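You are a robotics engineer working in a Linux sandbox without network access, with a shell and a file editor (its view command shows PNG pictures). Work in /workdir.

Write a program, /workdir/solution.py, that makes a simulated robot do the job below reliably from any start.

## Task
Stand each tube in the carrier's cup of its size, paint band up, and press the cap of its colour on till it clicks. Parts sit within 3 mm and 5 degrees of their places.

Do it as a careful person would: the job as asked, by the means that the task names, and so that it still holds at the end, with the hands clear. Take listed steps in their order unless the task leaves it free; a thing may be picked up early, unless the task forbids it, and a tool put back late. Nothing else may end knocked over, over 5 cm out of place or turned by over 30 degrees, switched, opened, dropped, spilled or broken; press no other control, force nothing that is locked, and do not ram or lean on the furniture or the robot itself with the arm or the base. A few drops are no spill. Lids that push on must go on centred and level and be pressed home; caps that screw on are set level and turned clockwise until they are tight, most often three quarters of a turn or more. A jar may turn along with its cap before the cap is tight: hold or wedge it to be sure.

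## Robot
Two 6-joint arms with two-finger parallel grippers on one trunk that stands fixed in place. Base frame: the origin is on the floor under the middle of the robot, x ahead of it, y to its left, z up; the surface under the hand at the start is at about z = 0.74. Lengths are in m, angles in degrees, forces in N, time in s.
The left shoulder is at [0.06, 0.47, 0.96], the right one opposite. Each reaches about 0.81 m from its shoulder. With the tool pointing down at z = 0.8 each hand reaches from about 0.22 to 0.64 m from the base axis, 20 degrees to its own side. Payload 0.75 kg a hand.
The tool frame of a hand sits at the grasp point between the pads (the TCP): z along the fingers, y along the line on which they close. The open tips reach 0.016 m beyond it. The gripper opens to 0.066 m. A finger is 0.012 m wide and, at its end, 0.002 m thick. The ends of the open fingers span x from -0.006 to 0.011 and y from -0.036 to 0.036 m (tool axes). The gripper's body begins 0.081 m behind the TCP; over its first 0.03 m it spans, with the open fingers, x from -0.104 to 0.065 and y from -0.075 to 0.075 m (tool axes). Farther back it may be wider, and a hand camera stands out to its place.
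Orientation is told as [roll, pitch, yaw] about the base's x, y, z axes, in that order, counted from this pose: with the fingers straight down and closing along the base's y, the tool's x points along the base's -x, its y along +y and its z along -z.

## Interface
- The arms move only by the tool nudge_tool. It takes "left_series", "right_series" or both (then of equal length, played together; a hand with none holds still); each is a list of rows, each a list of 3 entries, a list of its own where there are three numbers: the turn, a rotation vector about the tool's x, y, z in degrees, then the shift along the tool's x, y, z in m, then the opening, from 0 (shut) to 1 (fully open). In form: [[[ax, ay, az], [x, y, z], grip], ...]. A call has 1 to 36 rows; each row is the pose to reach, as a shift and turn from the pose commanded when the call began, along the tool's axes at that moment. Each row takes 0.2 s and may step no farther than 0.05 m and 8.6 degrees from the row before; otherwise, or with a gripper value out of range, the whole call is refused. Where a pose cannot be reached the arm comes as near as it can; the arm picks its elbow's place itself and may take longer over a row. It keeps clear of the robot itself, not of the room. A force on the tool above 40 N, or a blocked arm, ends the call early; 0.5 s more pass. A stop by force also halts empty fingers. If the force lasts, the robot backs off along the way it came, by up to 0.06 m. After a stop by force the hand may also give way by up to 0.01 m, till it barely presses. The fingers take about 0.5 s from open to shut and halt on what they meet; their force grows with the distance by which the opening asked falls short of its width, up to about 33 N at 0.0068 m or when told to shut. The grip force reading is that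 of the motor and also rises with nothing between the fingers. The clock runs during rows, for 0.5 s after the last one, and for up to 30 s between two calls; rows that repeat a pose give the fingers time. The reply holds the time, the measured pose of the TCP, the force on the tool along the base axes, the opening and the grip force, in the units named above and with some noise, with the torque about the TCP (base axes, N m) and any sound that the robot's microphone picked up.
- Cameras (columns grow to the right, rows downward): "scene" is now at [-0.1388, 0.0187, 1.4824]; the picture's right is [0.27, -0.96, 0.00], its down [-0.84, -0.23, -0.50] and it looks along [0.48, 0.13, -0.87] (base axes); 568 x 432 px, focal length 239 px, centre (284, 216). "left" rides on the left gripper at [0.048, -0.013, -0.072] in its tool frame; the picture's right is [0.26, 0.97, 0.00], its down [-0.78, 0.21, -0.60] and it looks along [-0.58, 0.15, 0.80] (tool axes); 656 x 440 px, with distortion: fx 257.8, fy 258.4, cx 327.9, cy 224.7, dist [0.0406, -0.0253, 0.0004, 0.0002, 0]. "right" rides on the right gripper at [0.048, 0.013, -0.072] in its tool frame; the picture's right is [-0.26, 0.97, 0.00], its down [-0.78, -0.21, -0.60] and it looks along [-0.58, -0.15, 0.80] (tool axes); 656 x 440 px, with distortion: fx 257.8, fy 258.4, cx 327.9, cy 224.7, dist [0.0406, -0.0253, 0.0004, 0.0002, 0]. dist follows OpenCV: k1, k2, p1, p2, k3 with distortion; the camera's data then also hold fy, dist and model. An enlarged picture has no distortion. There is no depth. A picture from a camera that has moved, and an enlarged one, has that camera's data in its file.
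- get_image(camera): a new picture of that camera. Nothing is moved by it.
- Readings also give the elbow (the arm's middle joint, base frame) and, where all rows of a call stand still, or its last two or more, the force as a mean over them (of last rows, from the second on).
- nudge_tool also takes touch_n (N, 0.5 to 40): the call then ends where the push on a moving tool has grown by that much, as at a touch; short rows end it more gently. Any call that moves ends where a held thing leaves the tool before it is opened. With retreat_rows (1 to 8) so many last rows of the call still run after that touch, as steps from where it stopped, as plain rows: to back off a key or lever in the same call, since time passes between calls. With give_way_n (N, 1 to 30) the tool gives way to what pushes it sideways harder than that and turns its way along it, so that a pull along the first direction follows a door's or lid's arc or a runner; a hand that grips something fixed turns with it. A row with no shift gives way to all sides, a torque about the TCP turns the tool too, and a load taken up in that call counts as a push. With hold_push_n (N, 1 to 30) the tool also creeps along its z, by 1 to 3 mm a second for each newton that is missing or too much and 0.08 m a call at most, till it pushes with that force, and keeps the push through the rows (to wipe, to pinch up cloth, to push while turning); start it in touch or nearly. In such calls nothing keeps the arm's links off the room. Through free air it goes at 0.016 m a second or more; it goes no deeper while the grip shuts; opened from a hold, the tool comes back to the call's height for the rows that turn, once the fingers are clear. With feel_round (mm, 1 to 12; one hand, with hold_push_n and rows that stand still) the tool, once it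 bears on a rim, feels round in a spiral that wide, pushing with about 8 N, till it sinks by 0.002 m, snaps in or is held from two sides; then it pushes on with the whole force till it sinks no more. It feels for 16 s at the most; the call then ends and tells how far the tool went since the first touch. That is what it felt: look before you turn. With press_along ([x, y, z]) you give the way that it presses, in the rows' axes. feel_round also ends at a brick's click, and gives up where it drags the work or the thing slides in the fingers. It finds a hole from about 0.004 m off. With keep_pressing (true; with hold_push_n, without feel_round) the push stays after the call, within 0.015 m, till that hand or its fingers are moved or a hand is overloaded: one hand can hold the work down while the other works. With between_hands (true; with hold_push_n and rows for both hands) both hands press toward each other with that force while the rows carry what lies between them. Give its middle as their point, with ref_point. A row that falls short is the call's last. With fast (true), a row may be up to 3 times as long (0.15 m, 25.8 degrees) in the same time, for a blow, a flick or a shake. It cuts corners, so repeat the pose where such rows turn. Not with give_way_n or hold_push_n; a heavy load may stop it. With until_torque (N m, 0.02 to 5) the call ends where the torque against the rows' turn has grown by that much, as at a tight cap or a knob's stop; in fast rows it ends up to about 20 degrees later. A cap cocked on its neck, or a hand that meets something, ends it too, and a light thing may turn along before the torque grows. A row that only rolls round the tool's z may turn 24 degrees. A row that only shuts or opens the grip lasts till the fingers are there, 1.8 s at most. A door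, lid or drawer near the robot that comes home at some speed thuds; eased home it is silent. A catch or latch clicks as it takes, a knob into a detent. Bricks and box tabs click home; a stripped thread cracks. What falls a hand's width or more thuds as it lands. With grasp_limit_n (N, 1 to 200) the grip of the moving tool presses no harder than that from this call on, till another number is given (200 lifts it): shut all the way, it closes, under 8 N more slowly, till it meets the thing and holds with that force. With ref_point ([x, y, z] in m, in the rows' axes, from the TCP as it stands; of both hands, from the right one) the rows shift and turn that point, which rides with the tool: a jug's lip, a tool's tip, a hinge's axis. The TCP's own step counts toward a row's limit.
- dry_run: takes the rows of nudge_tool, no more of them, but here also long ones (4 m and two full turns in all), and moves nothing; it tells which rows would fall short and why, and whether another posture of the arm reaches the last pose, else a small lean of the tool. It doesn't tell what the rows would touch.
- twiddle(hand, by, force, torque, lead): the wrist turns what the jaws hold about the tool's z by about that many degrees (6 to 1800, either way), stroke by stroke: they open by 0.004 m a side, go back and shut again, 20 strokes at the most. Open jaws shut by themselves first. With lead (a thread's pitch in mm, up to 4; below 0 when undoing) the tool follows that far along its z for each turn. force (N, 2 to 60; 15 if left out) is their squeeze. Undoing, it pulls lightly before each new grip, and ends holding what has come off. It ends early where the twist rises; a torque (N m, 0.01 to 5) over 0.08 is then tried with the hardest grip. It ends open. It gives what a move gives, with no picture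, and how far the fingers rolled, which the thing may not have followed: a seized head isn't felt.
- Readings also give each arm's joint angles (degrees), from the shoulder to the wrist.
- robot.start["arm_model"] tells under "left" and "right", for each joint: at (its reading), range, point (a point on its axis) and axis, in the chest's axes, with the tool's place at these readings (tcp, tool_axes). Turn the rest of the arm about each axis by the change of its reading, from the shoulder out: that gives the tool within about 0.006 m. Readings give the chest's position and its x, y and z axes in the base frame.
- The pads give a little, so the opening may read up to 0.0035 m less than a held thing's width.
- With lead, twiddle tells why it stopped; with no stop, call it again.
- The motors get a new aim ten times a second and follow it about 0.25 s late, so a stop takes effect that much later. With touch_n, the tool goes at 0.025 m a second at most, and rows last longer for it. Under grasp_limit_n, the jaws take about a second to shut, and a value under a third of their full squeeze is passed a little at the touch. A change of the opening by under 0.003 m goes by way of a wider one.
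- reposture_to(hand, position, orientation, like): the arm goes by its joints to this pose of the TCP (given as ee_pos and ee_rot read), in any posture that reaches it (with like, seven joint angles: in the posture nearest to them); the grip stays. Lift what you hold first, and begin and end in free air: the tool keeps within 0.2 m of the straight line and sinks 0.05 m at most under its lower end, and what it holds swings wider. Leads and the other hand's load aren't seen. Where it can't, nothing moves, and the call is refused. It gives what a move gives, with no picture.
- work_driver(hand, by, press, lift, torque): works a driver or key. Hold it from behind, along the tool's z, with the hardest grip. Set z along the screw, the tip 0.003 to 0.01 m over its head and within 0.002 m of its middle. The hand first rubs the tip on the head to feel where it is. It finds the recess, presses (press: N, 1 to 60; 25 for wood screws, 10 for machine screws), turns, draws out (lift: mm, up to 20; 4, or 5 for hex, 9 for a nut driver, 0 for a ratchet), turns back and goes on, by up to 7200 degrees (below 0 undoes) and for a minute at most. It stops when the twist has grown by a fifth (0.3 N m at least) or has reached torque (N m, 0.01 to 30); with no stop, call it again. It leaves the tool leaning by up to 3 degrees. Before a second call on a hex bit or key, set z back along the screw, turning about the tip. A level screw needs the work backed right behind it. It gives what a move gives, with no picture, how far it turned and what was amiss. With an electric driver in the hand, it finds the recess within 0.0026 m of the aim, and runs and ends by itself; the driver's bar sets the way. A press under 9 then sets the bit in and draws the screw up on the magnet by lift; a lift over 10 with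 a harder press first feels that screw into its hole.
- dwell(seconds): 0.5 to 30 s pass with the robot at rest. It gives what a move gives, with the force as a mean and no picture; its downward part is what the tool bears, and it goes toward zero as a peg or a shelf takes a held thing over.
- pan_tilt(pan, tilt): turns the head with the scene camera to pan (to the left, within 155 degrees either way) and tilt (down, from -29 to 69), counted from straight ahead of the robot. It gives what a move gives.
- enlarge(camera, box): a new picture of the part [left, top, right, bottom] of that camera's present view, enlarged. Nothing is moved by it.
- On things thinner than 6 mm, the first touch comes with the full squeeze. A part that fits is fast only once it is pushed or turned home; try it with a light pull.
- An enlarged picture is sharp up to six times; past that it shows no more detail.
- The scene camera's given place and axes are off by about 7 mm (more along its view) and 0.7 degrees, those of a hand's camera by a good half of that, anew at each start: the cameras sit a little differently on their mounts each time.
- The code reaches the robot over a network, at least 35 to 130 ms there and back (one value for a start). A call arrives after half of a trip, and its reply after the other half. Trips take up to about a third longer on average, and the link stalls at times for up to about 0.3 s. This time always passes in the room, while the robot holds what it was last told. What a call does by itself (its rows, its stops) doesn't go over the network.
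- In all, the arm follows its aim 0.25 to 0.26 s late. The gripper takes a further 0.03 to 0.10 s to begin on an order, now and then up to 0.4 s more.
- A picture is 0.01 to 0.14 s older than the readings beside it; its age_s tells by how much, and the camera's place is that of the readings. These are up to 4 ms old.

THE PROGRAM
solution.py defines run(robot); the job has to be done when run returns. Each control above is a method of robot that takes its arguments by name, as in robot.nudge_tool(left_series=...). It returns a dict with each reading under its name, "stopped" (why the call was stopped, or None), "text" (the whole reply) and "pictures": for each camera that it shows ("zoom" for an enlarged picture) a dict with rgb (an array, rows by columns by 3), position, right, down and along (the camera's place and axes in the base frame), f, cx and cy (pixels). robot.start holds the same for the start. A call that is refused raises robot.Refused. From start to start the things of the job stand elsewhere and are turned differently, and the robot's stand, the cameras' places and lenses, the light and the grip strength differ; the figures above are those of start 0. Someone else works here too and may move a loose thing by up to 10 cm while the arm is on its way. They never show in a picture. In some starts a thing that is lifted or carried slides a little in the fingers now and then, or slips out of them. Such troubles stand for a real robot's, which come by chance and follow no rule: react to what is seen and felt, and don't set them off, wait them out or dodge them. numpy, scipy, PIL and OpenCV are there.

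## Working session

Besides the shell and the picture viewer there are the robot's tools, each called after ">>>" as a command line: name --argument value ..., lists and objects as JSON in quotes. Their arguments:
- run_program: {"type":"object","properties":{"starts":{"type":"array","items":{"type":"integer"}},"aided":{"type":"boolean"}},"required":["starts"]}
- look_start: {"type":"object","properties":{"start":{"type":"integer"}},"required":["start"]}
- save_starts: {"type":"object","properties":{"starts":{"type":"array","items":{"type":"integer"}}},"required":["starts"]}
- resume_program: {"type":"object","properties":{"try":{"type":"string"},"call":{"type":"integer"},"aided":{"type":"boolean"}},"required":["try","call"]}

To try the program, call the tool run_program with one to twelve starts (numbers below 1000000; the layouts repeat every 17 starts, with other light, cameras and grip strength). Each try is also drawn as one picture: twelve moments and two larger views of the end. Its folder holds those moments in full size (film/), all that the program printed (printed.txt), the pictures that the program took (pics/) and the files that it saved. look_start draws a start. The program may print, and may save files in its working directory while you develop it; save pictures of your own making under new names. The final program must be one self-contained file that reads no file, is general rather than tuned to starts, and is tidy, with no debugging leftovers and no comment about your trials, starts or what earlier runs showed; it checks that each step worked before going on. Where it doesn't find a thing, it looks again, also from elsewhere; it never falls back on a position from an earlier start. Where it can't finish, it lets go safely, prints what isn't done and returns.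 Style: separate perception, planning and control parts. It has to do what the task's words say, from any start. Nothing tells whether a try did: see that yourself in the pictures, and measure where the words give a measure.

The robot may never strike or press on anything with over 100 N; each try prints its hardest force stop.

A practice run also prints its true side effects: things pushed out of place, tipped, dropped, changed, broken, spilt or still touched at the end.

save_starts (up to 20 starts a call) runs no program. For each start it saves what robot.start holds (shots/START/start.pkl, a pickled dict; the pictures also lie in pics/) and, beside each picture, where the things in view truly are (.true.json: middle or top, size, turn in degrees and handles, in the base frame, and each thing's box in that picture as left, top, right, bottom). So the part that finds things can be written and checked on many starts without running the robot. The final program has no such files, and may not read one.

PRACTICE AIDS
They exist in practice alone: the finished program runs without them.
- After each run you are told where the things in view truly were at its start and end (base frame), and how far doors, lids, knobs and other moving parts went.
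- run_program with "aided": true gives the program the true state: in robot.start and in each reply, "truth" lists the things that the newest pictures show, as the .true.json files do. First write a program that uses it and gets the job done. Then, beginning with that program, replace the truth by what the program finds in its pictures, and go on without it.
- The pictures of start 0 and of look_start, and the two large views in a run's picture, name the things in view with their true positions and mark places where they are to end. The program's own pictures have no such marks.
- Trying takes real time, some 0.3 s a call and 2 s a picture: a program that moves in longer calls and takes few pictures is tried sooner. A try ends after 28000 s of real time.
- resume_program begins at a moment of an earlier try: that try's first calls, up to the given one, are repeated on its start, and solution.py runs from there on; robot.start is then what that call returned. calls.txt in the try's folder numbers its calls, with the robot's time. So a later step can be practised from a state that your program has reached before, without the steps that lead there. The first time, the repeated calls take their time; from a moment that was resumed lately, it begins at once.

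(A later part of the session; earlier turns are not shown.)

```bash
cd /workdir/dev; cat src/h_job.py src/d_eyes.py
```

```text
# --------------------------------------------------------------------------
# The job
# --------------------------------------------------------------------------

class Job:
    """Takes one part after another home, and takes stock after any setback."""

    HEAD_POSES = ((0, 50), (14, 55), (-14, 45))
    LOOKOUTS = ((0.38, 0.12), (0.62, 0.12), (0.62, 0.4), (0.38, 0.4), (0.2, 0.42), (0.2, 0.15))
    MOST_STEPS, MOST_FAILURES = 100, 12

    def __init__(self, robot):
        self.carrier = Carrier()
        self.tubes = [Tube(colour, self.carrier) for colour in TUBE_RADII]
        self.caps = [Cap(tube) for tube in self.tubes]
        self.parts = [self.carrier, *self.tubes, *self.caps]
        self.belief = Belief({side: Chain(side, robot.start) for side in SIDES}, self.parts)
        self.rig = Rig(robot, self.belief)
        self.eyes = Eyes(self.rig, self.belief)
        self.planner = Planner(self.belief, self.carrier)
        self.skills = Skills(self.rig, self.eyes, self.planner)
        self.uncalibrated, self.order, self.failures = list(SIDES), (), Counter()

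    # Taking stock

    def outlooks(self):
        """Points one camera after another at the table, and yields its name."""
        for side in SIDES:
            self.skills.park(side)
        for pan, tilt in self.HEAD_POSES:
            self.rig.move("pan_tilt", pan=pan, tilt=tilt)
            self.eyes.take("scene")
            yield "scene"
        for side, (x, y) in itertools.product(SIDES, self.LOOKOUTS):
            if self.skills.overlook(side, np.array([x, y * self.belief.chains[side].sign, TABLE])):
                yield side

    def survey(self):
        """See or find each part that isn't in a hand, if need be from elsewhere."""
        belief = self.belief
        lost = [part for part in self.parts if belief.parent.get(part) not in SIDES
                and (belief.knows(part) or self.failures[part] < self.MOST_FAILURES)]

        def located(survey, part):
            hangs_on_lost = part in belief.parent and not belief.knows(part)
            return not hangs_on_lost and (survey.confirm(part) or survey.search(part))

        for camera in self.outlooks():
            survey = Survey(self.eyes, camera)
            lost = [part for part in lost if not located(survey, part)]
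            if not lost:
                return
        self.failures.update(3 * lost)

    def calibrate(self, side):
        """Learn an arm's errors from seeing the parts in several postures."""
        layout, shoulder = self.belief.layout(), self.belief.chains[side].shoulder
        places = sorted((pose[:3, 3] for pose in layout.values()),
                        key=lambda place: length(place - shoulder))
        target = (np.mean(places[:4], axis=0) + layout[self.carrier][:3, 3]) / 2
        self.skills.park(OTHER[side])
        for posture in self.planner.calibration_postures(side, target):
            self.skills.travel(side, posture)
            self.eyes.study(side)

    def note_rack(self):
        """The tubes start out on two rails, which stay in the way."""
        for tube in filter(self.belief.knows, self.tubes):
            pose = self.belief.pose(tube)
            across = unit(np.cross(pose[:3, 2], UP))
            for along in (-0.04, 0.04):
                centre = carry(pose, along * UP)
                self.belief.fixtures.append(np.r_[centre[:2], TABLE + 0.018, across, 0.04, 0.009])

    def take_stock(self):
        for side in SIDES:
            self.skills.back_off(side)
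        self.survey()
        if not self.belief.knows(self.carrier):
            raise Setback("the carrier isn't to be found")
        while self.uncalibrated:
            self.calibrate(self.uncalibrated[0])
            self.uncalibrated.pop(0)
        if not self.belief.fixtures:
            self.note_rack()
        undone = [cap for cap in self.caps if not self.done(cap)]
        self.order = self.planner.order(undone, self.failures)

    # Working

    def seated(self, part):
        return self.belief.knows(part) and self.belief.parent[part] is part.mate

    def done(self, part):
        return self.seated(part) and (isinstance(part, Tube) or part in self.skills.clicked)

    def next_part(self):
        """What is in a hand comes first, then each tube and its cap in turn.

        A part that keeps failing is given up in the end.
        """
        for side in SIDES:
            held = self.belief.held_by(side)
            if held and self.failures[held] < 2 * self.MOST_FAILURES:
                return held
        due = [cap if self.done(cap.mate) else cap.mate for cap in self.order]
        return next((part for part in due if not self.done(part) and self.belief.knows(part)
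                     and self.failures[part] < self.MOST_FAILURES), None)

    def fetch(self, part):
        stance = Itinerary(self.planner, part).first_step()
        if stance.cost == np.inf:
            self.skills.inspect(part)
            stance = Itinerary(self.planner, part).first_step()
        self.skills.pick(part, possible(stance, "take the %s to its place" % part.name))

    def deliver(self, side, part):
        """Take a held part home, or pass it on if that is the easier way."""
        itinerary, grip = Itinerary(self.planner, part), self.belief.local[part]
        stance = itinerary.next_step(side, grip)
        if stance.cost == np.inf:
            self.put_away(side, part)
            raise Setback("the %s couldn't be placed as it was held" % part.name)
        if stance.side != side:
            self.skills.hand_over(side, part, stance.grip)
        elif stance is not itinerary.placing(side, grip):
            self.skills.set_down(part, stance)
        elif isinstance(part, Tube):
            self.skills.stand(part, stance)
        else:
            self.skills.press_on(part, stance)

    def put_away(self, side, part):
        itinerary = Itinerary(self.planner, part)
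        stance = itinerary.putting_away(side, self.belief.local[part])
        self.skills.set_down(part, possible(stance, "put the %s down" % part.name))

    def advance(self, part):
        """Take a part one step nearer to its home."""
        parent = self.belief.parent[part]
        if parent is None:
            self.fetch(part)
        elif parent not in SIDES:
            stance = self.planner.pushing(part, self.belief.layout())
            self.skills.push_home(part, possible(stance, "press on the %s" % part.name))
        elif self.failures[part] < self.MOST_FAILURES and (
                isinstance(part, Tube) or self.done(part.mate)):
            self.deliver(parent, part)
        else:
            self.put_away(parent, part)

    def work(self):
        """Go on until, after a fresh look, nothing is left that can be done."""
        unsure = True
        for _ in range(self.MOST_STEPS):
            part = None
            try:
                if unsure:
                    self.take_stock()
                part = self.next_part()
                if part is None and unsure:
                    return
                unsure = part is None
                if part:
                    self.advance(part)
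            except Setback as setback:
                self.note(part, setback)
                unsure = True
                if self.failures[None] > self.MOST_FAILURES:
                    return

    def note(self, part, setback):
        print("Setback:", setback)
        self.failures[part] += 1
        self.belief.loosen()
        for side in SIDES:
            self.planner.avoid(side)

    def finish(self):
        """Empty and clear the hands, and tell what is left undone."""
        for side in SIDES:
            try:
                self.skills.back_off(side)
                if self.belief.held_by(side):
                    self.put_away(side, self.belief.held_by(side))
                self.skills.park(side)
            except Setback as setback:
                print("The %s hand isn't clear: %s" % (side, setback))
        undone = [part.name for part in self.tubes + self.caps if not self.done(part)]
        if undone:
            print("Not done:", ", ".join(undone))
        else:
            print("All tubes stand and all caps clicked.")


def run(robot):
    job = Job(robot)
    job.work()
    job.finish()
# --------------------------------------------------------------------------
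# Perception: looking at the parts and searching for them
# --------------------------------------------------------------------------

FOUND, MISSING, HIDDEN = "found", "missing", "hidden"
WORK_AREA = np.array([[0.15, -0.6], [0.82, 0.6]])
Guess = namedtuple("Guess", "parent pose covariance")


def box_around(centre, size):
    return centre + size * np.array(list(itertools.product((-1, 1), repeat=3)))


class Eyes:
    """Takes pictures and corrects the belief with what they show."""

    GOOD_SHARE, SURE_SHARE = 0.55, 0.7
    WELL_SEEN = 0.3
    MOST_SURPRISE = 4.5
    MOST_ZOOM = 6
    LEEWAY = {"carrier": spreads(10, 10, 0, 0, 0, 4), "held": spreads(8, 1, 8, 1, 10, 1),
              "seated": spreads(1.5, 1.5, 3, 2, 2, 0), "loose": spreads(10, 10, 4, 1, 1, 6)}

    def __init__(self, rig, belief):
        self.rig, self.belief = rig, belief
        self.missed, self.either_way = set(), set()
        self.whole = {name: self.admit(name, picture)
                      for name, picture in rig.robot.start["pictures"].items()}

    def admit(self, camera, picture):
        self.belief.take_mount(camera, picture_pose(picture))
        return View(camera, picture)

    def take(self, camera, focus=None):
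        """A view of the camera, enlarged around the focus points if any."""
        self.rig.come_to_rest()
        if focus is None:
            return self.admit(camera, self.rig.picture(camera))
        whole = self.whole[camera]
        pixels = whole.project(carry(inverse(self.belief.pose(whole.node)), focus))
        low, high = (np.clip(ends, 0, whole.size) for ends in (pixels.min(0), pixels.max(0)))
        size = whole.size * np.clip(np.max((high - low) / whole.size), 1 / self.MOST_ZOOM, 1)
        corner = np.clip((low + high - size) / 2, 0, whole.size - size)
        box = [int(round(value)) for value in np.r_[corner, corner + size]]
        return self.admit(camera, self.rig.picture(camera, box))

    def hider(self, view, part):
        """A test of which points of the part's outline can't be made out."""
        belief = self.belief
        camera = belief.pose(view.node)
        eye = camera[:3, 3]
        arms = {side: belief.arm_balls(side) for side in SIDES}
        for side, balls in arms.items():
            well_placed = belief.held_by(side) and view.node[1] != side
            balls[:, 3] += (0.002 if well_placed else 0.02) * length(balls[:, :3] - eye)
        balls = np.vstack(list(arms.values()))
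        others = solids({other: pose for other, pose in belief.layout().items()
                         if other is not part}, [DECK])

        def hidden(pose, outline):
            pose = camera @ pose
            points = carry(pose, outline[:, :3])
            itself = Cylinders(part.cylinders(pose))
            mask = (balls_hide(balls, eye, points) | others.hide(eye, points, 0.0004)
                    | itself.hide(eye, points, -0.0004))
            if isinstance(part, Carrier):
                black = np.all(outline[:, 9:] == TINTS["black"], axis=1)
                beside = carry(pose, outline[:, :3] + 0.002 * outline[:, 6:9])
                mask |= black & (itself.hide(eye, beside, 0, beyond=True)
                                 | balls_hide(balls, eye, beside, beyond=True))
            return mask

        return hidden

    def sight(self, view, part, leeway=None):
        pose, covariance = self.belief.expect(part, view.node)
        if leeway is not None:
            covariance = covariance + in_frame(leeway, self.belief.local[part][:3, :3])
        return OutlineFit(view, part, self.hider(view, part)).fit(pose, covariance)

    def convincing(self, sighting):
        """The farther a match lies from what was expected, the better it has to be."""
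        return (sighting is not None and sighting.surprise < self.MOST_SURPRISE
                and sighting.share > self.GOOD_SHARE + 0.06 * sighting.surprise)

    def leeway(self, part):
        parent = self.belief.parent[part]
        return self.LEEWAY["carrier" if isinstance(part, Carrier) else "loose" if parent is None
                           else "held" if parent in SIDES else "seated"]

    def find(self, view, part, least_seen=0):
        """Look for a part where it should be, then a little way around.

        Whether a held part has slid is left to the camera of the hand that holds it.
        """
        sighting = self.sight(view, part)
        if sighting is None or sighting.seen < least_seen:
            return HIDDEN
        if not self.convincing(sighting):
            holder = self.belief.parent[part]
            if sighting.seen < self.WELL_SEEN or holder in SIDES and view.node[1] != holder:
                return HIDDEN
            sighting = self.sight(view, part, self.leeway(part))
            if not (self.convincing(sighting) and sighting.share > self.SURE_SHARE
                    and sighting.seen > self.WELL_SEEN):
                return MISSING
            self.belief.doubt(part, self.leeway(part))
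            if holder not in SIDES:
                self.belief.loosen()
        self.accept(view, part, sighting)
        return FOUND

    def accept(self, view, part, sighting):
        self.belief.fuse(part, view.node, sighting)
        self.missed.discard(part)
        if part in self.either_way:
            self.tell_ends(view, part, sighting.pose)

    def tell_ends(self, view, cap, pose):
        """Settle which way round a cap is: its open end is a bright rim round a dark hollow."""
        facing_top, shades = unit(inverse(pose)[:3, 3])[2], []
        end = np.copysign(cap.half, facing_top)
        for inset in (0.0015, 0.005):
            ring = round_edge(end, cap.radius - inset, 0, np.pi, "black")
            points = carry(pose, ring[:, :3])
            clear = view.shows(points) & ~self.hider(view, cap)(pose, ring)
            if abs(facing_top) < 0.4 or clear.mean() < 0.6:
                return
            colours = view.sample(view.project(points[clear])[None])
            shades.append(np.median(log_colour(colours).mean(axis=-1)))
        hollowness = shades[0] - shades[1] - 0.35
        if abs(hollowness) > 0.1:
            self.either_way.discard(cap)
            if hollowness * facing_top > 0:
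                self.belief.hang(cap, self.belief.parent[cap], overturned(self.belief.pose(cap)),
                                 self.leeway(cap))

    def look(self, camera, parts, focus=None):
        view = self.take(camera, focus)
        return {part: self.find(view, part) for part in parts if self.belief.knows(part)}

    def study(self, camera):
        """Look at all the parts of which a good deal is in view."""
        view = self.take(camera)
        for part in filter(self.belief.knows, self.belief.parts):
            self.find(view, part, self.WELL_SEEN)

    def observe(self, camera, parts, helpers=(), focus=None):
        """Look with a camera and, enlarged, with helping ones; every part must show."""
        results = [self.look(camera, parts)] + [self.look(name, parts, focus) for name in helpers]
        for part in parts:
            if not any(result[part] == FOUND for result in results):
                self.miss(part)

    def keep_track(self, camera, part):
        """Look again at a part that was just seen; it may be hidden now, but not gone."""
        if self.look(camera, [part])[part] == MISSING:
            self.miss(part)

    def miss(self, part):
        self.missed.add(part)
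        raise Setback("the %s isn't seen where it was" % part.name)


class Survey:
    """Finds the parts anywhere on the table, with a camera that stands still."""

    HEADINGS = np.arange(0, 360, 30) * DEG

    def __init__(self, eyes, camera):
        self.eyes, self.belief, self.camera = eyes, eyes.belief, camera
        self.close_ups = []

    @property
    def viewpoint(self):
        return self.belief.pose(("camera", self.camera))

    def overviews(self):
        """A hand's whole picture, or the scene camera's of each half of the table."""
        if self.camera in SIDES:
            return [self.eyes.take(self.camera)]
        return [self.eyes.take(self.camera, np.array([(x, y, TABLE) for x in WORK_AREA[:, 0]
                                                      for y in (0, edge)]))
                for edge in WORK_AREA[:, 1]]

    @staticmethod
    def grid(step):
        xs, ys = (np.arange(low, high, step) for low, high in WORK_AREA.T)
        return np.stack(np.meshgrid(xs, ys, indexing="ij"), axis=-1)

    def seen_from_above(self, step, height):
        """A map of how the log colour at a height differs from the table's, and the table's."""
        places = self.grid(step)
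        points = np.concatenate([places, np.full(places.shape[:-1] + (1,), height)], axis=-1)
        points = carry(inverse(self.viewpoint), points)
        colours = np.full(points.shape, np.nan)
        for view in self.overviews:
            shown = view.shows(points)
            colours[shown] = log_colour(view.sample(view.project(points)))[shown]
        shades = colours.mean(axis=-1)
        table = np.median(colours[shades > np.nanpercentile(shades, 75) - 0.4], axis=0)
        return np.nan_to_num(colours - table), table

    def close_up(self, centre, size):
        for view in self.close_ups:
            if view.shows(carry(inverse(self.viewpoint), box_around(centre, size))).all():
                return view
        view = self.eyes.take(self.camera, box_around(centre, size + (0.01, 0.05, 0)))
        self.close_ups.append(view)
        return view

    def view_of(self, part, pose):
        if self.camera in SIDES:
            return self.overviews[0]
        if isinstance(part, Carrier):
            return self.close_up(pose[:3, 3], np.abs(pose[:3, 0]) * 0.12 + (0.06, 0.06, 0.04))
        return self.close_up(pose[:3, 3], np.abs(pose[:3, 2]) * part.half + (0.04, 0.04, 0.02))

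    def patches(self, part, height, step=0.002):
        """The middles of small patches of a part's colour that no other part accounts for.

        The colour has to stand out from the table's and from plain grey.
        """
        change, table = self.seen_from_above(step, height)
        rises = np.stack([change @ TINTS[name] for name in TUBE_RADII])
        own = change @ TINTS[part.colour]
        least = max(0.45, 0.2 - table @ TINTS[part.colour])
        mask = (own > least) & (own >= rises.max(axis=0) - 1e-6)
        _, _, stats, middles = cv2.connectedComponentsWithStats(mask.astype(np.uint8))
        sizes = stats[:, 2:4].max(axis=1) * step
        areas = stats[:, 4] * step ** 2
        spots = [np.r_[WORK_AREA[0] + middles[i, ::-1] * step, height]
                 for i in np.argsort(-areas) if areas[i] > 4e-5 and sizes[i] < 0.085]
        others = solids({other: pose for other, pose in self.belief.layout().items()
                         if getattr(other, "colour", None) == part.colour})
        eye = self.viewpoint[:3, 3]
        return [spot for spot in spots[:5] if not others.hide(eye, spot[None], 0.002, True)[0]]

    def carrier_guesses(self, carrier, step=0.004):
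        """Poses at which four black spots in a row stand on a light plate."""
        grid = self.grid(step)
        dark, _ = self.seen_from_above(step, TABLE + 0.027)
        dark = cv2.blur(np.clip(dark @ TINTS["black"] / 0.9, 0, 1), (5, 5))
        light, _ = self.seen_from_above(step, TABLE + carrier.floor)
        light = (light @ TINTS["grey"] > 0.2) & (light @ TINTS["black"] < 0.3)
        light = cv2.blur(light.astype(float), (3, 3))
        cups = np.array([(x, 0) for x in carrier.cups.values()])
        plate = np.array([(x, y) for x in np.linspace(-0.135, 0.135, 7) for y in (-0.038, 0.029)])

        def mean_at(image, middles, points):
            index = np.rint((middles[:, None] + points - WORK_AREA[0]) / step).astype(int)
            index = np.clip(index, 0, np.array(image.shape) - 1)
            return image[index[..., 0], index[..., 1]].mean(axis=1)

        spots = grid[(dark > 0.6) & (cv2.blur(light, (21, 21)) > 0.1)]
        guesses = []
        for heading in np.arange(0, 360, 4) * DEG if len(spots) else ():
            axes = rotation(0, 0, heading)
            turn = axes[:2, :2].T
            middles = spots - cups[2] @ turn
            scores = 2 * mean_at(dark, middles, cups @ turn) + mean_at(light, middles, plate @ turn)
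            guesses.append((scores.max(), np.r_[middles[scores.argmax()], TABLE], axes))
        guesses.sort(key=lambda guess: -guess[0])
        yield [Guess(None, pose_of(middle, axes), spreads(6, 6, 0.3, 0.1, 0.1, 3))
               for _, middle, axes in guesses[:8]]

    def seated_guesses(self, part):
        if not self.belief.knows(part.mate) or lean_of(self.belief.pose(part.mate)) > 10 * DEG:
            return []
        return [Guess(part.mate, part.home(self.belief.layout()), Eyes.LEEWAY["seated"])]

    def cap_guesses(self, cap):
        """On its tube or on the table; failing that, on its side, on something low or askew."""
        seats = self.seated_guesses(cap)
        yield seats + [
            Guess(None, pose_of(spot), spreads(6, 6, 0.3, 0.3, 0.3, 0))
            for spot in self.patches(cap, TABLE + cap.half)]
        yield [Guess(None, lying(spot, heading), spreads(6, 6, 2, 1, 1, 10))
               for spot in self.patches(cap, TABLE + cap.radius) for heading in self.HEADINGS[:6]
               ] + [Guess(None, pose_of(spot), spreads(6, 6, 5, 8, 8, 0))
                    for spot in self.patches(cap, TABLE + cap.half + Carrier.floor)]
        tilts = [pose_of(axes=tool_axes(heading, 0.3) @ FINGERS_DOWN)
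                 for heading in self.HEADINGS[::2]]
        yield [Guess(None, shifted(seat.pose, 0.013 * UP) @ tilt, spreads(4, 4, 4, 10, 10, 0))
               for seat in seats for tilt in tilts]

    def tube_guesses(self, tube):
        """In its cup, in the rack or on the table; failing that, leaning or on end."""
        band = pose_of(-np.mean(tube.band) * UP)
        rails = Cylinders(self.belief.fixtures)
        spots = [spot for spot in self.patches(tube, TABLE + tube.height_in_rack)
                 if not self.belief.fixtures or rails.gap(np.r_[spot, 0][None]) < 0.02]
        spots = spots or self.patches(tube, TABLE + tube.radius)
        yield self.seated_guesses(tube) + [
            Guess(None, lying(spot, heading) @ band, spreads(9, 9, 4, 0.7, 0.7, 10))
            for spot in spots for heading in self.HEADINGS]
        yield [Guess(None, lying(spot, heading) @ band, spreads(10, 10, 10, 8, 8, 10))
               for spot in self.patches(tube, TABLE + tube.radius + 0.015)
               for heading in self.HEADINGS
               ] + [Guess(None, pose_of(spot) @ band, spreads(8, 8, 4, 4, 4, 0))
                    for spot in self.patches(tube, TABLE + 0.097)]

    def confirm(self, part):
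        """Whether a part is seen about where it was, or is merely hidden there."""
        if not self.belief.knows(part):
            return False
        result = self.eyes.find(self.view_of(part, self.belief.pose(part)), part)
        return result != MISSING and part not in self.eyes.missed

    def try_guess(self, part, guess):
        view = self.view_of(part, guess.pose)
        self.belief.hang(part, *guess)
        sighting = self.eyes.sight(view, part)
        self.belief.forget(part)
        well_seen = sighting is not None and sighting.seen > Eyes.WELL_SEEN
        return sighting.share if well_seen else 0, guess, view, sighting

    def adopt(self, part, guesses):
        """Keep the best of some guesses for a part, if it fits well."""
        share, guess, view, sighting = max((self.try_guess(part, guess) for guess in guesses),
                                           key=lambda result: result[0])
        if share <= Eyes.SURE_SHARE:
            return False
        self.belief.hang(part, *guess)
        self.eyes.either_way.discard(part)
        if isinstance(part, Cap) and guess.parent is None:
            self.eyes.either_way.add(part)
        self.eyes.accept(view, part, sighting)
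        return True

    def search(self, part):
        """Look for a part anywhere, in the likely poses first."""
        self.belief.forget(part)
        rounds = {Carrier: self.carrier_guesses, Cap: self.cap_guesses, Tube: self.tube_guesses}
        return any(self.adopt(part, guesses) for guesses in rounds[type(part)](part) if guesses)

    def search_hand(self, part):
        """Look for a held part that has swung about the line between the pads."""
        pose, leeway = self.belief.pose(part), Eyes.LEEWAY["held"]
        pads = self.belief.pose(self.camera) @ pose_of((PAD_X, 0, 0.005))
        swings = [pads @ pose_of(axes=rotation(0, angle, 0)) @ inverse(pads)
                  for angle in np.arange(-84, 85, 12) * DEG]
        if not self.adopt(part, [Guess(self.camera, swing @ pose, leeway) for swing in swings]):
            self.belief.hang(part, self.camera, pose, leeway)
```

```bash
cd /workdir/dev; cat src/c_vision.py; cat drop.py dbg.py; tail -40 ../runs/036_start106/out.txt
```

```text
# --------------------------------------------------------------------------
# Perception: fitting outlines to a picture
# --------------------------------------------------------------------------

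def log_colour(rgb):
    return np.log(np.maximum(rgb, 0) + 20)


def tint_rise(change, tints):
    """How strongly a change of log colour looks like entering each tint."""
    steel = ~np.any(tints, axis=-1)
    return np.where(steel, length(change), np.sum(change * tints, axis=-1))


class View:
    """A picture with its lens; points are given in the camera's frame."""

    def __init__(self, camera, picture):
        self.node = ("camera", camera)
        self.rgb = np.asarray(picture["rgb"], np.float32)
        self.size = np.array(self.rgb.shape[1::-1])
        self.focal = np.array([picture["f"], picture.get("fy", picture["f"])])
        self.centre = np.array([picture["cx"], picture["cy"]]) - 0.5
        self.lens = picture.get("dist", np.zeros(5))
        self.smooth = cv2.GaussianBlur(self.rgb, (0, 0), 0.6)
        self.slope_maps = {}

    def project(self, points):
        x, y = (points[..., i] / np.maximum(points[..., 2], 1e-3) for i in (0, 1))
        k1, k2, p1, p2, k3 = self.lens
        r2 = np.minimum(x * x + y * y, 2.6)
        gain = 1 + r2 * (k1 + r2 * (k2 + r2 * k3))
        bent = np.stack([x * gain + 2 * p1 * x * y + p2 * (r2 + 2 * x * x),
                         y * gain + p1 * (r2 + 2 * y * y) + 2 * p2 * x * y], axis=-1)
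        return bent * self.focal + self.centre

    def shows(self, points, border=3):
        pixels = self.project(points)
        inside = np.all((pixels > border) & (pixels < self.size - 1 - border), axis=-1)
        return inside & (points[..., 2] > 0.01)

    def sample(self, pixels):
        return cv2.remap(self.smooth, pixels.astype(np.float32), None, cv2.INTER_CUBIC,
                         borderMode=cv2.BORDER_REPLICATE)

    def slopes(self, pixels, blur):
        """The step of log colour along the rows and the columns."""
        if blur not in self.slope_maps:
            soft = cv2.GaussianBlur(log_colour(self.rgb), (0, 0), blur)
            maps = 2.5 * blur * np.stack(np.gradient(soft, axis=(1, 0)), axis=2)
            maps[[0, -1]] = maps[:, [0, -1]] = 0
            self.slope_maps[blur] = maps
        index = np.clip(np.rint(pixels).astype(int), 0, self.size - 1)
        return self.slope_maps[blur][index[..., 1], index[..., 0]]


class Trace:
    """The part of an outline that a view shows, in pixels."""

    def __init__(self, view, part, pose, hidden):
        whole = part.outline(inverse(pose)[:3, 3])
        outline = whole[view.shows(carry(pose, whole[:, :3]))]
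        outline = outline[~hidden(pose, outline)]
        points, tangents, outwards, self.tints = np.split(outline, 4, axis=1)
        self.pixels = view.project(carry(pose, points))
        self.count, self.seen = len(points), len(points) / len(whole)
        gradient = np.stack([(view.project(carry(pose, points + step)) - self.pixels) / 1e-5
                             for step in 1e-5 * np.eye(3)], axis=-1)
        along = unit(np.einsum("nij,nj->ni", gradient, tangents))
        normals = along[:, ::-1] * (1, -1)
        ways = np.einsum("ni,nij,nj->n", normals, gradient, outwards)
        self.normals = normals * np.sign(ways)[:, None]
        self.motion = np.concatenate([gradient, np.cross(points[:, None], gradient)], axis=-1)
        self.scale = view.focal[0] / length(carry(pose, points))


class OutlineFit:
    """Finds a part near where it is expected in a view."""

    LEAST_POINTS = 15
    DOUBTLESS_SHARE = 0.8
    SAMPLES = 1200

    def __init__(self, view, part, hidden):
        self.view, self.part, self.hidden = view, part, hidden

    def trace(self, pose):
        return Trace(self.view, self.part, pose, self.hidden)

    def fit(self, pose, covariance):
        """The best match as a sighting, or None if too little is in view."""
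        values, vectors = np.linalg.eigh(covariance)
        root = vectors * np.sqrt(np.maximum(values, 0))
        trace = self.trace(pose)
        if trace.count < self.LEAST_POINTS:
            return None
        best = self.refine(pose, root, self.search(trace, root))
        if best is None or best.share < self.DOUBTLESS_SHARE:
            sightings = filter(None, [best, self.refine(pose, root, np.zeros(6))])
            best = max(sightings, key=lambda sighting: sighting.share, default=None)
        return best

    def refine(self, pose, root, steps):
        """Draw the outline onto the edges, from so many spreads off the pose."""
        for reach in (4.0, 2.5, 1.5):
            fitted = pose @ from_twist(root @ steps)
            trace = self.trace(fitted)
            if trace.count < self.LEAST_POINTS:
                return None
            reach *= max(1.0, np.median(trace.scale) / 4000)
            rows, offsets, near = self.match(trace, root, steps, reach)
            steps = steps + np.linalg.solve(root.T @ rows.T @ rows @ root + np.eye(6),
                                            root.T @ rows.T @ offsets - steps)
        basis, weights = np.linalg.qr(rows)
        return Sighting(fitted, weights, basis.T @ offsets,
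                        seen=trace.seen, share=np.mean(near), surprise=length(steps))

    def search(self, trace, root):
        """Try many poses from the covariance, on ever sharper edge maps."""
        some = np.unique(np.linspace(0, trace.count - 1, 90).astype(int))
        modes = trace.motion[some] @ root
        _, sizes, axes = np.linalg.svd(modes.reshape(-1, 6), full_matrices=False)
        sizes = sizes / np.sqrt(len(some)) + 1e-9
        random = np.random.default_rng(0)
        best, stride = np.zeros((1, 6)), 1.4 * sizes[0]
        while stride > 1.2:
            jumps = random.normal(size=(self.SAMPLES, 6)) * np.minimum(1.4, stride / sizes)
            samples = np.vstack([best, np.resize(best, jumps.shape) + jumps @ axes])
            pixels = trace.pixels[some] + np.einsum("nij,kj->kni", modes, samples)
            blur = 2 ** int(np.clip(np.log2(stride / 3), 0, 3))
            slopes = self.view.slopes(pixels, blur)
            change = -np.einsum("knic,ni->knc", slopes, trace.normals[some])
            scores = np.mean(np.tanh(tint_rise(change, trace.tints[some]) / 0.4), axis=1)
            scores -= 0.004 * np.sum(samples ** 2, axis=1)
            best, stride = samples[np.argsort(-scores)[:20]], stride / 2.2
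        return best[0]

    def find_edges(self, trace, reach):
        """For each point, how far out along its normal the likeliest edge lies.

        Against a background of the part's own tint, any change counts.
        """
        places = np.arange(-np.ceil(reach) - 2.5, np.ceil(reach) + 2.6, 0.5)
        across = trace.pixels[:, None] + places[:, None] * trace.normals[:, None]
        along = (trace.normals[:, ::-1] * (1, -1))[:, None]
        profile = np.mean([self.view.sample(across + k * along) for k in (-1, 0, 1)], axis=0)
        steep = length(profile[:, 5:-3] - profile[:, 3:-5])
        logs, tints = log_colour(profile), trace.tints[:, None]
        inside, outside = logs[:, 1:-9], logs[:, 9:-1]
        alike = (np.sum(outside * tints, axis=-1) > 0.6) & (np.sum(inside * tints, axis=-1) > 0.2)
        rise = tint_rise(inside - outside, tints * ~alike[..., None])
        before, here, after = steep[:, :-2], steep[:, 1:-1], steep[:, 2:]
        bend = np.minimum(before - 2 * here + after, -1e-6)
        places = places[5:-5] + 0.25 * (before - after) / bend
        worth = np.tanh(rise / 0.4) * np.exp(-0.5 * (places / reach) ** 2)
        worth *= (here >= before) & (here > after) & (rise > 0.12) & (here > 3)
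        index = np.arange(trace.count), np.argmax(worth, axis=1)
        return np.where(worth[index] > 0, places[index], 0), worth[index] > 0

    def match(self, trace, root, steps, reach):
        """Weighted equations for the twist that takes the trace onto the edges.

        Stray edges count less, and an even swelling of the outline, which blur
        can cause, is partly put down to the picture.
        """
        offsets, found = self.find_edges(trace, reach)
        rows = np.einsum("ni,nij->nj", trace.normals, trace.motion)
        noise = np.hypot(0.45, 0.00015 * trace.scale)
        design = np.c_[rows @ root, np.full(trace.count, 0.3)]
        misses = offsets
        for _ in range(4):
            weights = found / noise / (1 + (misses / np.maximum(noise, reach / 3)) ** 2)
            weighted = design * weights[:, None]
            change = np.linalg.solve(weighted.T @ weighted + np.eye(7),
                                     weighted.T @ (offsets * weights) - np.r_[steps, 0])
            misses = offsets - design @ change
        weights = weights * 0.6
        swell = 0.3 * weights
        damping = (1 - 1 / np.sqrt(1 + swell @ swell)) / max(swell @ swell, 1e-9)
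        equations = np.c_[rows, offsets] * weights[:, None]
        equations -= damping * np.outer(swell, swell @ equations)
        return equations[:, :6], equations[:, 6], found & (np.abs(misses) < 1.7 * noise)



# practice only: let each part fall once, some moves after it was picked
DROP = dict(count=None, done=set())
def _picked(self, r, part, stance):
    DBG['limit'] = 16
    if 'rnd' not in DBG or DBG['n'] < DBG.get('lastpick', 0): DBG['rnd'] = np.random.default_rng(int(abs(DBG['start']['left_ee_pos'][0]) * 1e4) + int(DBG['start']['pictures']['scene']['f'] * 100)); DROP['done'] = set()
    DBG['lastpick'] = DBG['n']
    if part.name not in DROP['done'] and (DROP_KINDS in part.name):
        DROP.update(count=int(DBG['rnd'].integers(1, 7)), side=stance.side); DROP['done'].add(part.name)
wrap(Skills, 'pick', after=_picked)
def _sent(self, r, aim):
    if DROP['count'] is not None and self.side == DROP['side']:
        DROP['count'] -= 1
        if DROP['count'] <= 0 and self.belief.held_by(self.side):
            DROP['count'] = None
            say('   ## DROP', DBG['n'], self.belief.held_by(self.side).name, self.belief.pose(self.belief.held_by(self.side))[:3, 3].round(3) * 1000)
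            self.set_fingers(self.width + 0.006); self.set_fingers(0); self.stopped = True
            raise Setback('practice drop')
wrap(Arm, 'send', after=_sent)
DROP_KINDS = 'tube'


# ======================= practice-only instrumentation =======================
import pickle, time, traceback, copy, os
np.set_printoptions(precision=2, suppress=True, linewidth=200)
OUT = None
DBG = dict(n=0, real=0, truth={}, looks=[], calls=[], job=None, pics=0)
def say(*a): print(*a, file=OUT, flush=True)
def truth_pose(part):
    t = DBG['truth'].get(part.name)
    if t is None: return None
    c = np.array(t['centre'], float)
    if isinstance(part, Carrier):
        R = rotation(0, 0, t['yaw'] * DEG)
        return pose_of(np.r_[c[:2], TABLE] + R @ (0, 0.006, 0), R)
    return pose_of(c)
def note_truth(reply):
    for t in reply.get('truth', []) or []:
        n = t['name']
        if n == 'tube carrier': n = 'carrier'
        elif n.endswith('banded tube'): n = n.split()[0] + ' tube'
        elif n == 'end cap':
            n = {26: 'yellow', 31: 'red', 36: 'blue', 41: 'green'}.get(int(round(t['size'][0] * 1000)), '?') + ' cap'
        else: continue
        old = DBG['truth'].get(n)
        job = DBG['job']
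        if old and job and length(np.array(old['centre']) - t['centre']) > 0.012:
            part = [p for p in job.parts if p.name == n]
            if part and job.belief.parent.get(part[0]) not in SIDES: say('   ## MOVED', DBG['n'], n, old['centre'], '->', t['centre'], t['yaw'], t['tilt'])
        DBG['truth'][n] = t
def err(belief, part):
    T = truth_pose(part)
    if T is None or not belief.knows(part): return ''
    return 'err %s tilt %s/%.1f' % ((belief.pose(part)[:3, 3] - T[:3, 3]) * 1000, DBG['truth'][part.name]['tilt'], lean_of(belief.pose(part)) / DEG)
def wrap(cls, name, before=None, after=None):
    f = getattr(cls, name)
    def g(self, *a, **k):
        if before: before(self, *a, **k)
        r = f(self, *a, **k)
        if after: after(self, r, *a, **k)
        return r
    setattr(cls, name, g)
def _call(self, r, name, **k):
    DBG['n'] += 1; DBG['real'] += 1
    note_truth(r)
    DBG['force'] = {s: r[s + '_contact_force'] for s in SIDES if s + '_contact_force' in r} or DBG.get('force')
    DBG['calls'].append(dict(n=DBG['n'], name=name, kw=k, r={a: b for a, b in r.items() if a not in ('pictures', 'text')}))
    if r.get('stopped'): say('   ## STOP', DBG['n'], name, r['stopped'])
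    if r.get('heard'): say('   ## heard', DBG['n'], r['heard'])
wrap(Rig, 'call', after=_call)
def _admit(self, view, camera, picture):
    view.n = DBG['n']; view.meta = {a: b for a, b in picture.items() if a != 'rgb'}
wrap(Eyes, 'admit', after=_admit)
def _sight_before(self, view, part, leeway=None):
    DBG['snap'] = pickle.dumps(self.belief.__dict__) if False else None
def overlay(eyes, view, part, s):
    if not hasattr(view, 'canvas'): view.canvas = np.ascontiguousarray(view.rgb[:, :, ::-1].astype(np.uint8))
    fit = OutlineFit(view, part, eyes.hider(view, part)); tr = fit.trace(s.pose)
    if not tr.count: return
    off, found = fit.find_edges(tr, 1.5 * max(1.0, np.median(tr.scale) / 4000))
    for p, o, f, sc in zip(tr.pixels, off, found, tr.scale):
        cv2.circle(view.canvas, tuple(int(v) for v in p * 16), 14, (0, 255, 0) if f and abs(o) < 1.7 * np.hypot(.45, .00015 * sc) else (255, 0, 255), -1, cv2.LINE_AA, 4)
    os.makedirs('ov', exist_ok=True); cv2.imwrite('ov/%03d_%s.jpg' % (view.n, view.node[1]), view.canvas, [1, 92])
    return tr.count
def _sight(self, s, view, part, leeway=None):
    DBG['last'] = (view, part, s, leeway is not None)
    if DBG.get('infind') and s is not None and not self.convincing(s):
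        say('      poor', view.n, view.node[1], part.name, 'seen %.2f share %.2f surprise %.1f' % (s.seen, s.share, s.surprise))
wrap(Eyes, 'sight', after=_sight)
def _find_before(self, view, part, *a):
    DBG['infind'] = True
    b = self.belief
    DBG['looks'].append(dict(n=view.n, camera=view.node[1], meta=view.meta, part=part.name, joints=copy.deepcopy(b.joints), openings=dict(b.openings),
        errors=copy.deepcopy(b.errors), expect=b.expect(part, view.node), cam=b.pose(view.node), layout={p.name: T for p, T in b.layout().items()},
        parents={p.name: getattr(b.parent[p], 'name', b.parent[p]) for p in b.layout()}, truth=copy.deepcopy(DBG['truth'])))
    DBG['prev'] = b.expect(part, view.node)[0]
def _find(self, r, view, part, *a):
    DBG['infind'] = False
    _, _, s, wide = DBG['last']; DBG['looks'][-1].update(result=r, sighting=None if s is None else tuple(s))
    if s is None: return
    cnt = overlay(self, view, part, s)
    d = (self.belief.pose(view.node)[:3, :3] @ (s.pose[:3, 3] - DBG['prev'][:3, 3])) * 1000
    say('    ', view.n, view.node[1], part.name, r + (' WIDE' if wide else ''), 'n', cnt, 'share %.2f sur %.1f' % (s.share, s.surprise), 'innov', d, err(self.belief, part))
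wrap(Eyes, 'find', _find_before, _find)
def _search(self, r, part):
    say('   search', part.name, r, self.belief.pose(part)[:3, 3] * 1000 if r else '', err(self.belief, part))
    if r: self.confirm(part)
wrap(Survey, 'search', after=_search)
def _init(self, r, robot):
    DBG.update(n=0, real=0, truth={}, looks=[], calls=[], setbacks=0)
    DBG['job'] = self; DBG['start'] = robot.start; note_truth(robot.start)
wrap(Job, '__init__', after=_init)
def arm_report(b):
    for s in SIDES:
        sd = np.sqrt(np.diag(b.covariance))
        say('  ', s, 'off', b.errors[s][0] / DEG, 'sd', sd[b.block[s]][:6] / DEG, 'flex', b.errors[s][1] / DEG)
        if s in b.mounts:
            say('      mount', to_twist(inverse(b.mounts[s]) @ b.local['camera', s]) * np.r_[[1000] * 3, [1 / DEG] * 3], 'sd', sd[b.block['camera', s]] * np.r_[[1000] * 3, [1 / DEG] * 3])
def short(x):
    return getattr(x, 'name', None) or (x if isinstance(x, (str, int, float, Exception)) else '')
for _cls in (Job, Skills):
  for _name in [n for n, f in vars(_cls).items() if callable(f) and not isinstance(f, staticmethod) and not n.startswith('_') and n not in QUIET]:
    def _b(self, *a, _name=_name, **k):
        say('%d [%.0fs cpu %.0f] %s' % (DBG['n'], time.time() - DBG['t0'], time.process_time(), _name), *[short(x) for x in a])
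    wrap(_cls, _name, before=_b)
def _observed(self, r, side, parts, helpers=(), focus=None):
    if len(parts) == 2 and self.belief.parent.get(parts[1]) == side:
        part = parts[1]; b = self.belief
        end = carry(b.pose(part), -part.half * UP) - self.mouth(part)
        sd = np.sqrt(np.diag(b.expect(part, parts[0])[1]))[:3] * 1000
        say('   => offset', end * 1000, 'sd', sd, 'lean %.1f' % (lean_of(b.pose(part)) / DEG), 'local', b.local[part][:3, 3] * 1000, 'slant %.1f' % (np.arccos(-b.local[part][2, 2]) / DEG), 'F', DBG['force'][side], 'w %.1f' % (self.arms[side].width * 1000))
wrap(Eyes, 'observe', after=lambda self, r, *a, **k: _observed(DBG['job'].skills, r, *a, **k))
def _brought(self, r, side, tool):
    now = self.belief.pose(side)
    say('      step', DBG['n'], 'miss', (now[:3, 3] - tool[:3, 3]) * 1000, 'turn', tool[:3, :3] @ to_twist(inverse(tool) @ now)[3:] / DEG, 'F', DBG['force'][side])
wrap(Skills, 'bring', after=_brought)
def _ran(self, r, start, posture):
    b = self.belief; now = b.pose(self.side); tool = self.chain.pose(posture)
    say('      runup', DBG['n'], 'miss', (now[:3, 3] - tool[:3, 3]) * 1000, 'dq', (posture - start) / DEG, 'q', posture / DEG)
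wrap(Arm, 'run_up', after=_ran)
def _sunk(self, r, side, part, gap):
    end = carry(self.belief.pose(part), -part.half * UP) - self.mouth(part)
    say('      sunk', DBG['n'], part.name, 'to %.1f' % (gap * 1000), end * 1000, 'F', DBG['force'][side])
wrap(Skills, 'sink', after=_sunk)
wrap(Job, 'calibrate', after=lambda self, r, side: arm_report(self.belief))
def node_name(n): return getattr(n, 'name', n)
def dump_state(job, *a):
    b = job.belief; os.makedirs('st', exist_ok=True)
    S = dict(start={k: (v if k != 'pictures' else {c: {a: b for a, b in p.items() if a != 'rgb'} for c, p in v.items()}) for k, v in DBG['start'].items()},
        belief={k: getattr(b, k) for k in ('joints', 'openings', 'errors', 'mounts', 'fixtures', 'covariance')},
        parent={node_name(k): node_name(v) for k, v in b.parent.items()}, local={node_name(k): v for k, v in b.local.items()},
        arms={s: {k: getattr(a, k) for k in ('q', 'aim', 'width', 'trims', 'opening')} for s, a in job.rig.arms.items()},
        order=[c.colour for c in job.order], truth=DBG['truth'], n=DBG['n'], real=DBG['real'], clicked=[p.name for p in job.skills.clicked])
    DBG['dumped'] = True
    pickle.dump(S, open('st/%04d.pkl' % DBG['real'], 'wb'))
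wrap(Job, 'advance', before=dump_state); wrap(Job, 'take_stock', before=dump_state)
def _note(self, r, part, setback):
    DBG['setbacks'] = DBG.get('setbacks', 0) + 1
    if DBG['setbacks'] > DBG.get('limit', 7): raise SystemExit('too many setbacks (practice limit)')
wrap(Job, 'note', after=_note)
EXTRA
_run = run
def run(robot):
    global OUT
    DBG['t0'] = time.time(); OUT = open('out.txt', 'w')
    try:
        _run(robot)
    except BaseException:
        say(traceback.format_exc()); raise
    finally:
        say('end', DBG['n'], 'calls', round(time.time() - DBG['t0']), 's')
        if DBG['job']: arm_report(DBG['job'].belief)
        pickle.dump(dict(looks=DBG['looks'], calls=DBG['calls']), open('log.pkl', 'wb'))
1046 [1184s cpu 339] note yellow tube there is no free way for the right arm
1046 [1184s cpu 339] take_stock
1046 [1184s cpu 339] back_off left
1046 [1184s cpu 339] back_off right
1046 [1184s cpu 339] survey
     1050 scene carrier found n 421 share 0.94 sur 0.3 innov [-0.77  0.15  0.76] err [1.13 1.09 0.33] tilt 0/0.1
     1050 scene yellow tube found n 212 share 0.81 sur 0.3 innov [ 0.99 -0.19 -1.  ] err [ 8.35 -0.16 -7.6 ] tilt 90/90.3
     1050 scene red tube found n 102 share 0.91 sur 0.1 innov [ 0.04 -0.02 -0.08] err [ 0.59  1.1  -0.24] tilt 0/0.6
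     1051 scene blue tube found n 110 share 0.95 sur 0.1 innov [ 0.03  0.01 -0.05] err [ 0.55  1.15 -0.34] tilt 0/0.9
     1052 scene green tube found n 118 share 0.90 sur 0.2 innov [ 0.09  0.   -0.12] err [ 1.71  2.72 -0.69] tilt 0/0.9
     1053 scene yellow cap found n 58 share 0.97 sur 0.0 innov [-0.03  0.    0.02] err [3.86 0.69 0.28] tilt 0/0.1
     1050 scene red cap found n 66 share 0.95 sur 0.1 innov [-0.01  0.    0.  ] err [ 1.18  0.9  -0.45] tilt 0/0.4
     1051 scene blue cap found n 73 share 0.96 sur 0.1 innov [-0.04  0.04  0.04] err [ 1.4   0.85 -0.53] tilt 0/0.1
     1052 scene green cap found n 81 share 0.84 sur 0.2 innov [-0.02  0.    0.02] err [ 2.52  2.53 -0.72] tilt 0/0.4
1053 [1192s cpu 339] advance yellow tube
1053 [1192s cpu 339] fetch yellow tube
1053 [1194s cpu 342] pick yellow tube 
1053 [1194s cpu 342] grasp yellow tube  
1054 [1209s cpu 355] note yellow tube there is no free way for the right arm
1054 [1209s cpu 355] take_stock
1054 [1209s cpu 355] back_off left
1054 [1209s cpu 355] back_off right
1054 [1209s cpu 355] survey
     1058 scene carrier found n 421 share 0.95 sur 0.3 innov [-0.72  0.15  0.7 ] err [1.13 1.09 0.33] tilt 0/0.1
     1058 scene yellow tube found n 212 share 0.82 sur 0.3 innov [ 0.87 -0.15 -0.9 ] err [ 8.5  -0.18 -7.76] tilt 90/90.3
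     1058 scene red tube found n 102 share 0.92 sur 0.1 innov [ 0.06 -0.02 -0.1 ] err [ 0.58  1.1  -0.24] tilt 0/0.7
     1059 scene blue tube found n 110 share 0.94 sur 0.1 innov [ 0.01  0.01 -0.02] err [ 0.53  1.15 -0.34] tilt 0/0.9
     1060 scene green tube found n 118 share 0.90 sur 0.2 innov [ 0.09 -0.01 -0.12] err [ 1.7   2.72 -0.7 ] tilt 0/0.9
     1061 scene yellow cap found n 58 share 0.98 sur 0.1 innov [-0.06  0.01  0.06] err [3.86 0.7  0.29] tilt 0/0.1
     1058 scene red cap found n 66 share 0.97 sur 0.0 innov [-0.01  0.    0.01] err [ 1.18  0.89 -0.46] tilt 0/0.4
     1059 scene blue cap found n 73 share 0.96 sur 0.1 innov [-0.04  0.04  0.04] err [ 1.4   0.85 -0.53] tilt 0/0.2
     1060 scene green cap found n 81 share 0.85 sur 0.2 innov [-0.04  0.02  0.03] err [ 2.54  2.52 -0.74] tilt 0/0.4
1061 [1217s cpu 356] finish
1061 [1217s cpu 356] back_off left
1061 [1217s cpu 356] back_off right
end 1061 calls 1217 s
   left off [-1.06  0.03  0.19  1.76  1.32 -0.41] sd [0.63 0.53 0.54 1.79 1.25 2.04] flex [ 0.    0.01 -0.11 -0.27  0.    0.  ]
      mount [ 3.12  0.73 -6.08 -0.2  -0.21 -0.44] sd [2.74 2.77 6.24 0.33 0.36 0.37]
   right off [ 1.89 -0.42  0.56 -4.61 -1.52 -2.7 ] sd [0.62 0.53 0.52 1.79 1.25 2.04] flex [ 0.    0.05 -0.12 -0.19 -0.32  0.  ]
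      mount [ 0.82  1.23  2.93 -0.15  0.23  0.13] sd [2.73 2.75 6.22 0.34 0.37 0.38]
```

```bash
cd /workdir/dev; cat ld.py t41.py; grep -n "note\|DROP\|search" ../runs/036_start106/out.txt | head -60; ls ../runs/036_start106/st | tail -20
```

```text
"""load a state dump into a belief and planner"""
import pickle,glob
from core import *
np.set_printoptions(precision=2, suppress=True, linewidth=200)
def load(run,n):
    run='/workdir/runs/'+run
    first=pickle.load(open(sorted(glob.glob(run+'/st/*.pkl'))[0],'rb'))
    S=pickle.load(open(run+'/st/%04d.pkl'%n,'rb')); start=S['start'] or pickle.load(open('/workdir/shots/%d/start.pkl'%(int(run.split('start')[-1])%17),'rb'))
    carrier=Carrier(); tubes={c:Tube(c,carrier) for c in TUBE_RADII}; caps={c:Cap(tubes[c]) for c in TUBE_RADII}
    parts=[carrier,*tubes.values(),*caps.values()]; N={p.name:p for p in parts}
    b=Belief({s:Chain(s,start) for s in SIDES},parts)
    for k,v in S['belief'].items(): setattr(b,k,v)
    b.parent={N.get(k,k):N.get(v,v) for k,v in S['parent'].items()}
    b.local={N.get(k,k):v for k,v in S['local'].items()}
    pl=Planner(b,carrier); pl.tubes=tubes; pl.caps=caps; return b,pl,S
from t39 import *
np.set_printoptions(precision=3)
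for seed in map(int,sys.argv[2:]):
    b,pl,part,txt=case(seed,sys.argv[1]); print(txt); it=Itinerary(pl,part); pose=b.pose(part)
    print({p.name:tuple(T[:3,3].round(2)) for p,T in b.layout().items()})
    for side in SIDES:
        ok=[(int(np.arctan2(g[0,2],-g[2,2])/DEG),round(s.cost,1),round(it.placing(side,g).cost,1),round(it.setting_down(side,g).cost,1)) for e,g in usual_grips(part,pose)+odd_grips(part,pose) for s in [it.stance(side,g,pose)] if s.cost<np.inf]
        print(side,ok)
        print('  rests',[tuple(r[:2,3].round(2)) for r in it.rests(side,True)])
6:   search carrier True [ 631.29 -175.12  740.  ] err [ 0.29 -7.32  0.  ] tilt 0/0.0
8:   search yellow tube True [446.18 288.67 763.26] err [ 6.18 -3.33 -2.74] tilt 90/90.0
10:   search red tube True [444.59 159.3  768.72] err [ 4.59 -4.7  -1.28] tilt 90/90.1
12:   search blue tube True [449.34 353.56 770.53] err [ 9.34 -2.44 -2.47] tilt 90/89.4
14:   search green tube True [448.71 223.98 775.12] err [ 8.71 -4.02 -1.88] tilt 90/90.2
16:   search yellow cap True [ 686.27 -398.39  750.3 ] err [  1.27 -11.39   0.3 ] tilt 0/0.0
18:   search red cap True [ 305.63 -212.72  750.3 ] err [ 0.63 -5.72  0.3 ] tilt 0/0.0
20:   search blue cap True [ 501.96 -455.29  750.3 ] err [-1.04 -9.29  0.3 ] tilt 0/0.0
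22:   search green cap True [368.72 -66.3  750.31] err [ 2.72 -5.3   0.31] tilt 0/0.0
67:111 [115s cpu 17] note_rack
82:   ## DROP 134 green tube [532. 180. 870.]
83:136 [151s cpu 25] note green tube practice drop
92:   search green tube False  
97:   search green tube True [721.87 442.73 753.52] err [ 4.87  5.73 -4.48] tilt 90/90.4
259:   ## DROP 375 blue tube [505. 337. 846.]
260:377 [388s cpu 48] note blue tube practice drop
268:   search blue tube False  
274:   search blue tube False  
275:   search blue tube True [200.86 399.57 770.55] err [-304.14   64.57   -5.45] tilt 110/94.1
289:467 [492s cpu 83] note blue tube there is no way to take the blue tube to its place
299:   search blue tube False  
305:   search blue tube True [503.06 335.87 775.63] err [-1.94  0.87 -0.37] tilt 110/109.9
449:   ## DROP 716 red tube [493. 164. 832.]
450:718 [742s cpu 129] note red tube practice drop
457:   search red tube True [486.73 165.6  766.11] err [ 0.73  1.6  -2.89] tilt 99/99.5
619:   ## DROP 953 yellow tube [482. 182. 886.]
621:955 [917s cpu 156] note yellow tube practice drop
627:   search yellow tube True [ 605.26 -120.36  747.6 ] err [ 3.26  0.64 -2.4 ] tilt 90/89.9
640:974 [947s cpu 177] note yellow tube there is no free way for the right arm
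658:982 [974s cpu 196] note yellow tube there is no free way for the right arm
676:990 [1001s cpu 214] note yellow tube there is no free way for the right arm
694:998 [1028s cpu 232] note yellow tube there is no free way for the right arm
712:1006 [1055s cpu 251] note yellow tube there is no free way for the right arm
730:1014 [1083s cpu 270] note yellow tube there is no free way for the right arm
748:1022 [1109s cpu 288] note yellow tube there is no free way for the right arm
766:1030 [1134s cpu 304] note yellow tube there is no free way for the right arm
784:1038 [1159s cpu 322] note yellow tube there is no free way for the right arm
802:1046 [1184s cpu 339] note yellow tube there is no free way for the right arm
820:1054 [1209s cpu 355] note yellow tube there is no free way for the right arm
0981.pkl
0982.pkl
0989.pkl
0990.pkl
0997.pkl
0998.pkl
1005.pkl
1006.pkl
1013.pkl
1014.pkl
1021.pkl
1022.pkl
1029.pkl
1030.pkl
1037.pkl
1038.pkl
1045.pkl
1046.pkl
1053.pkl
1054.pkl
```

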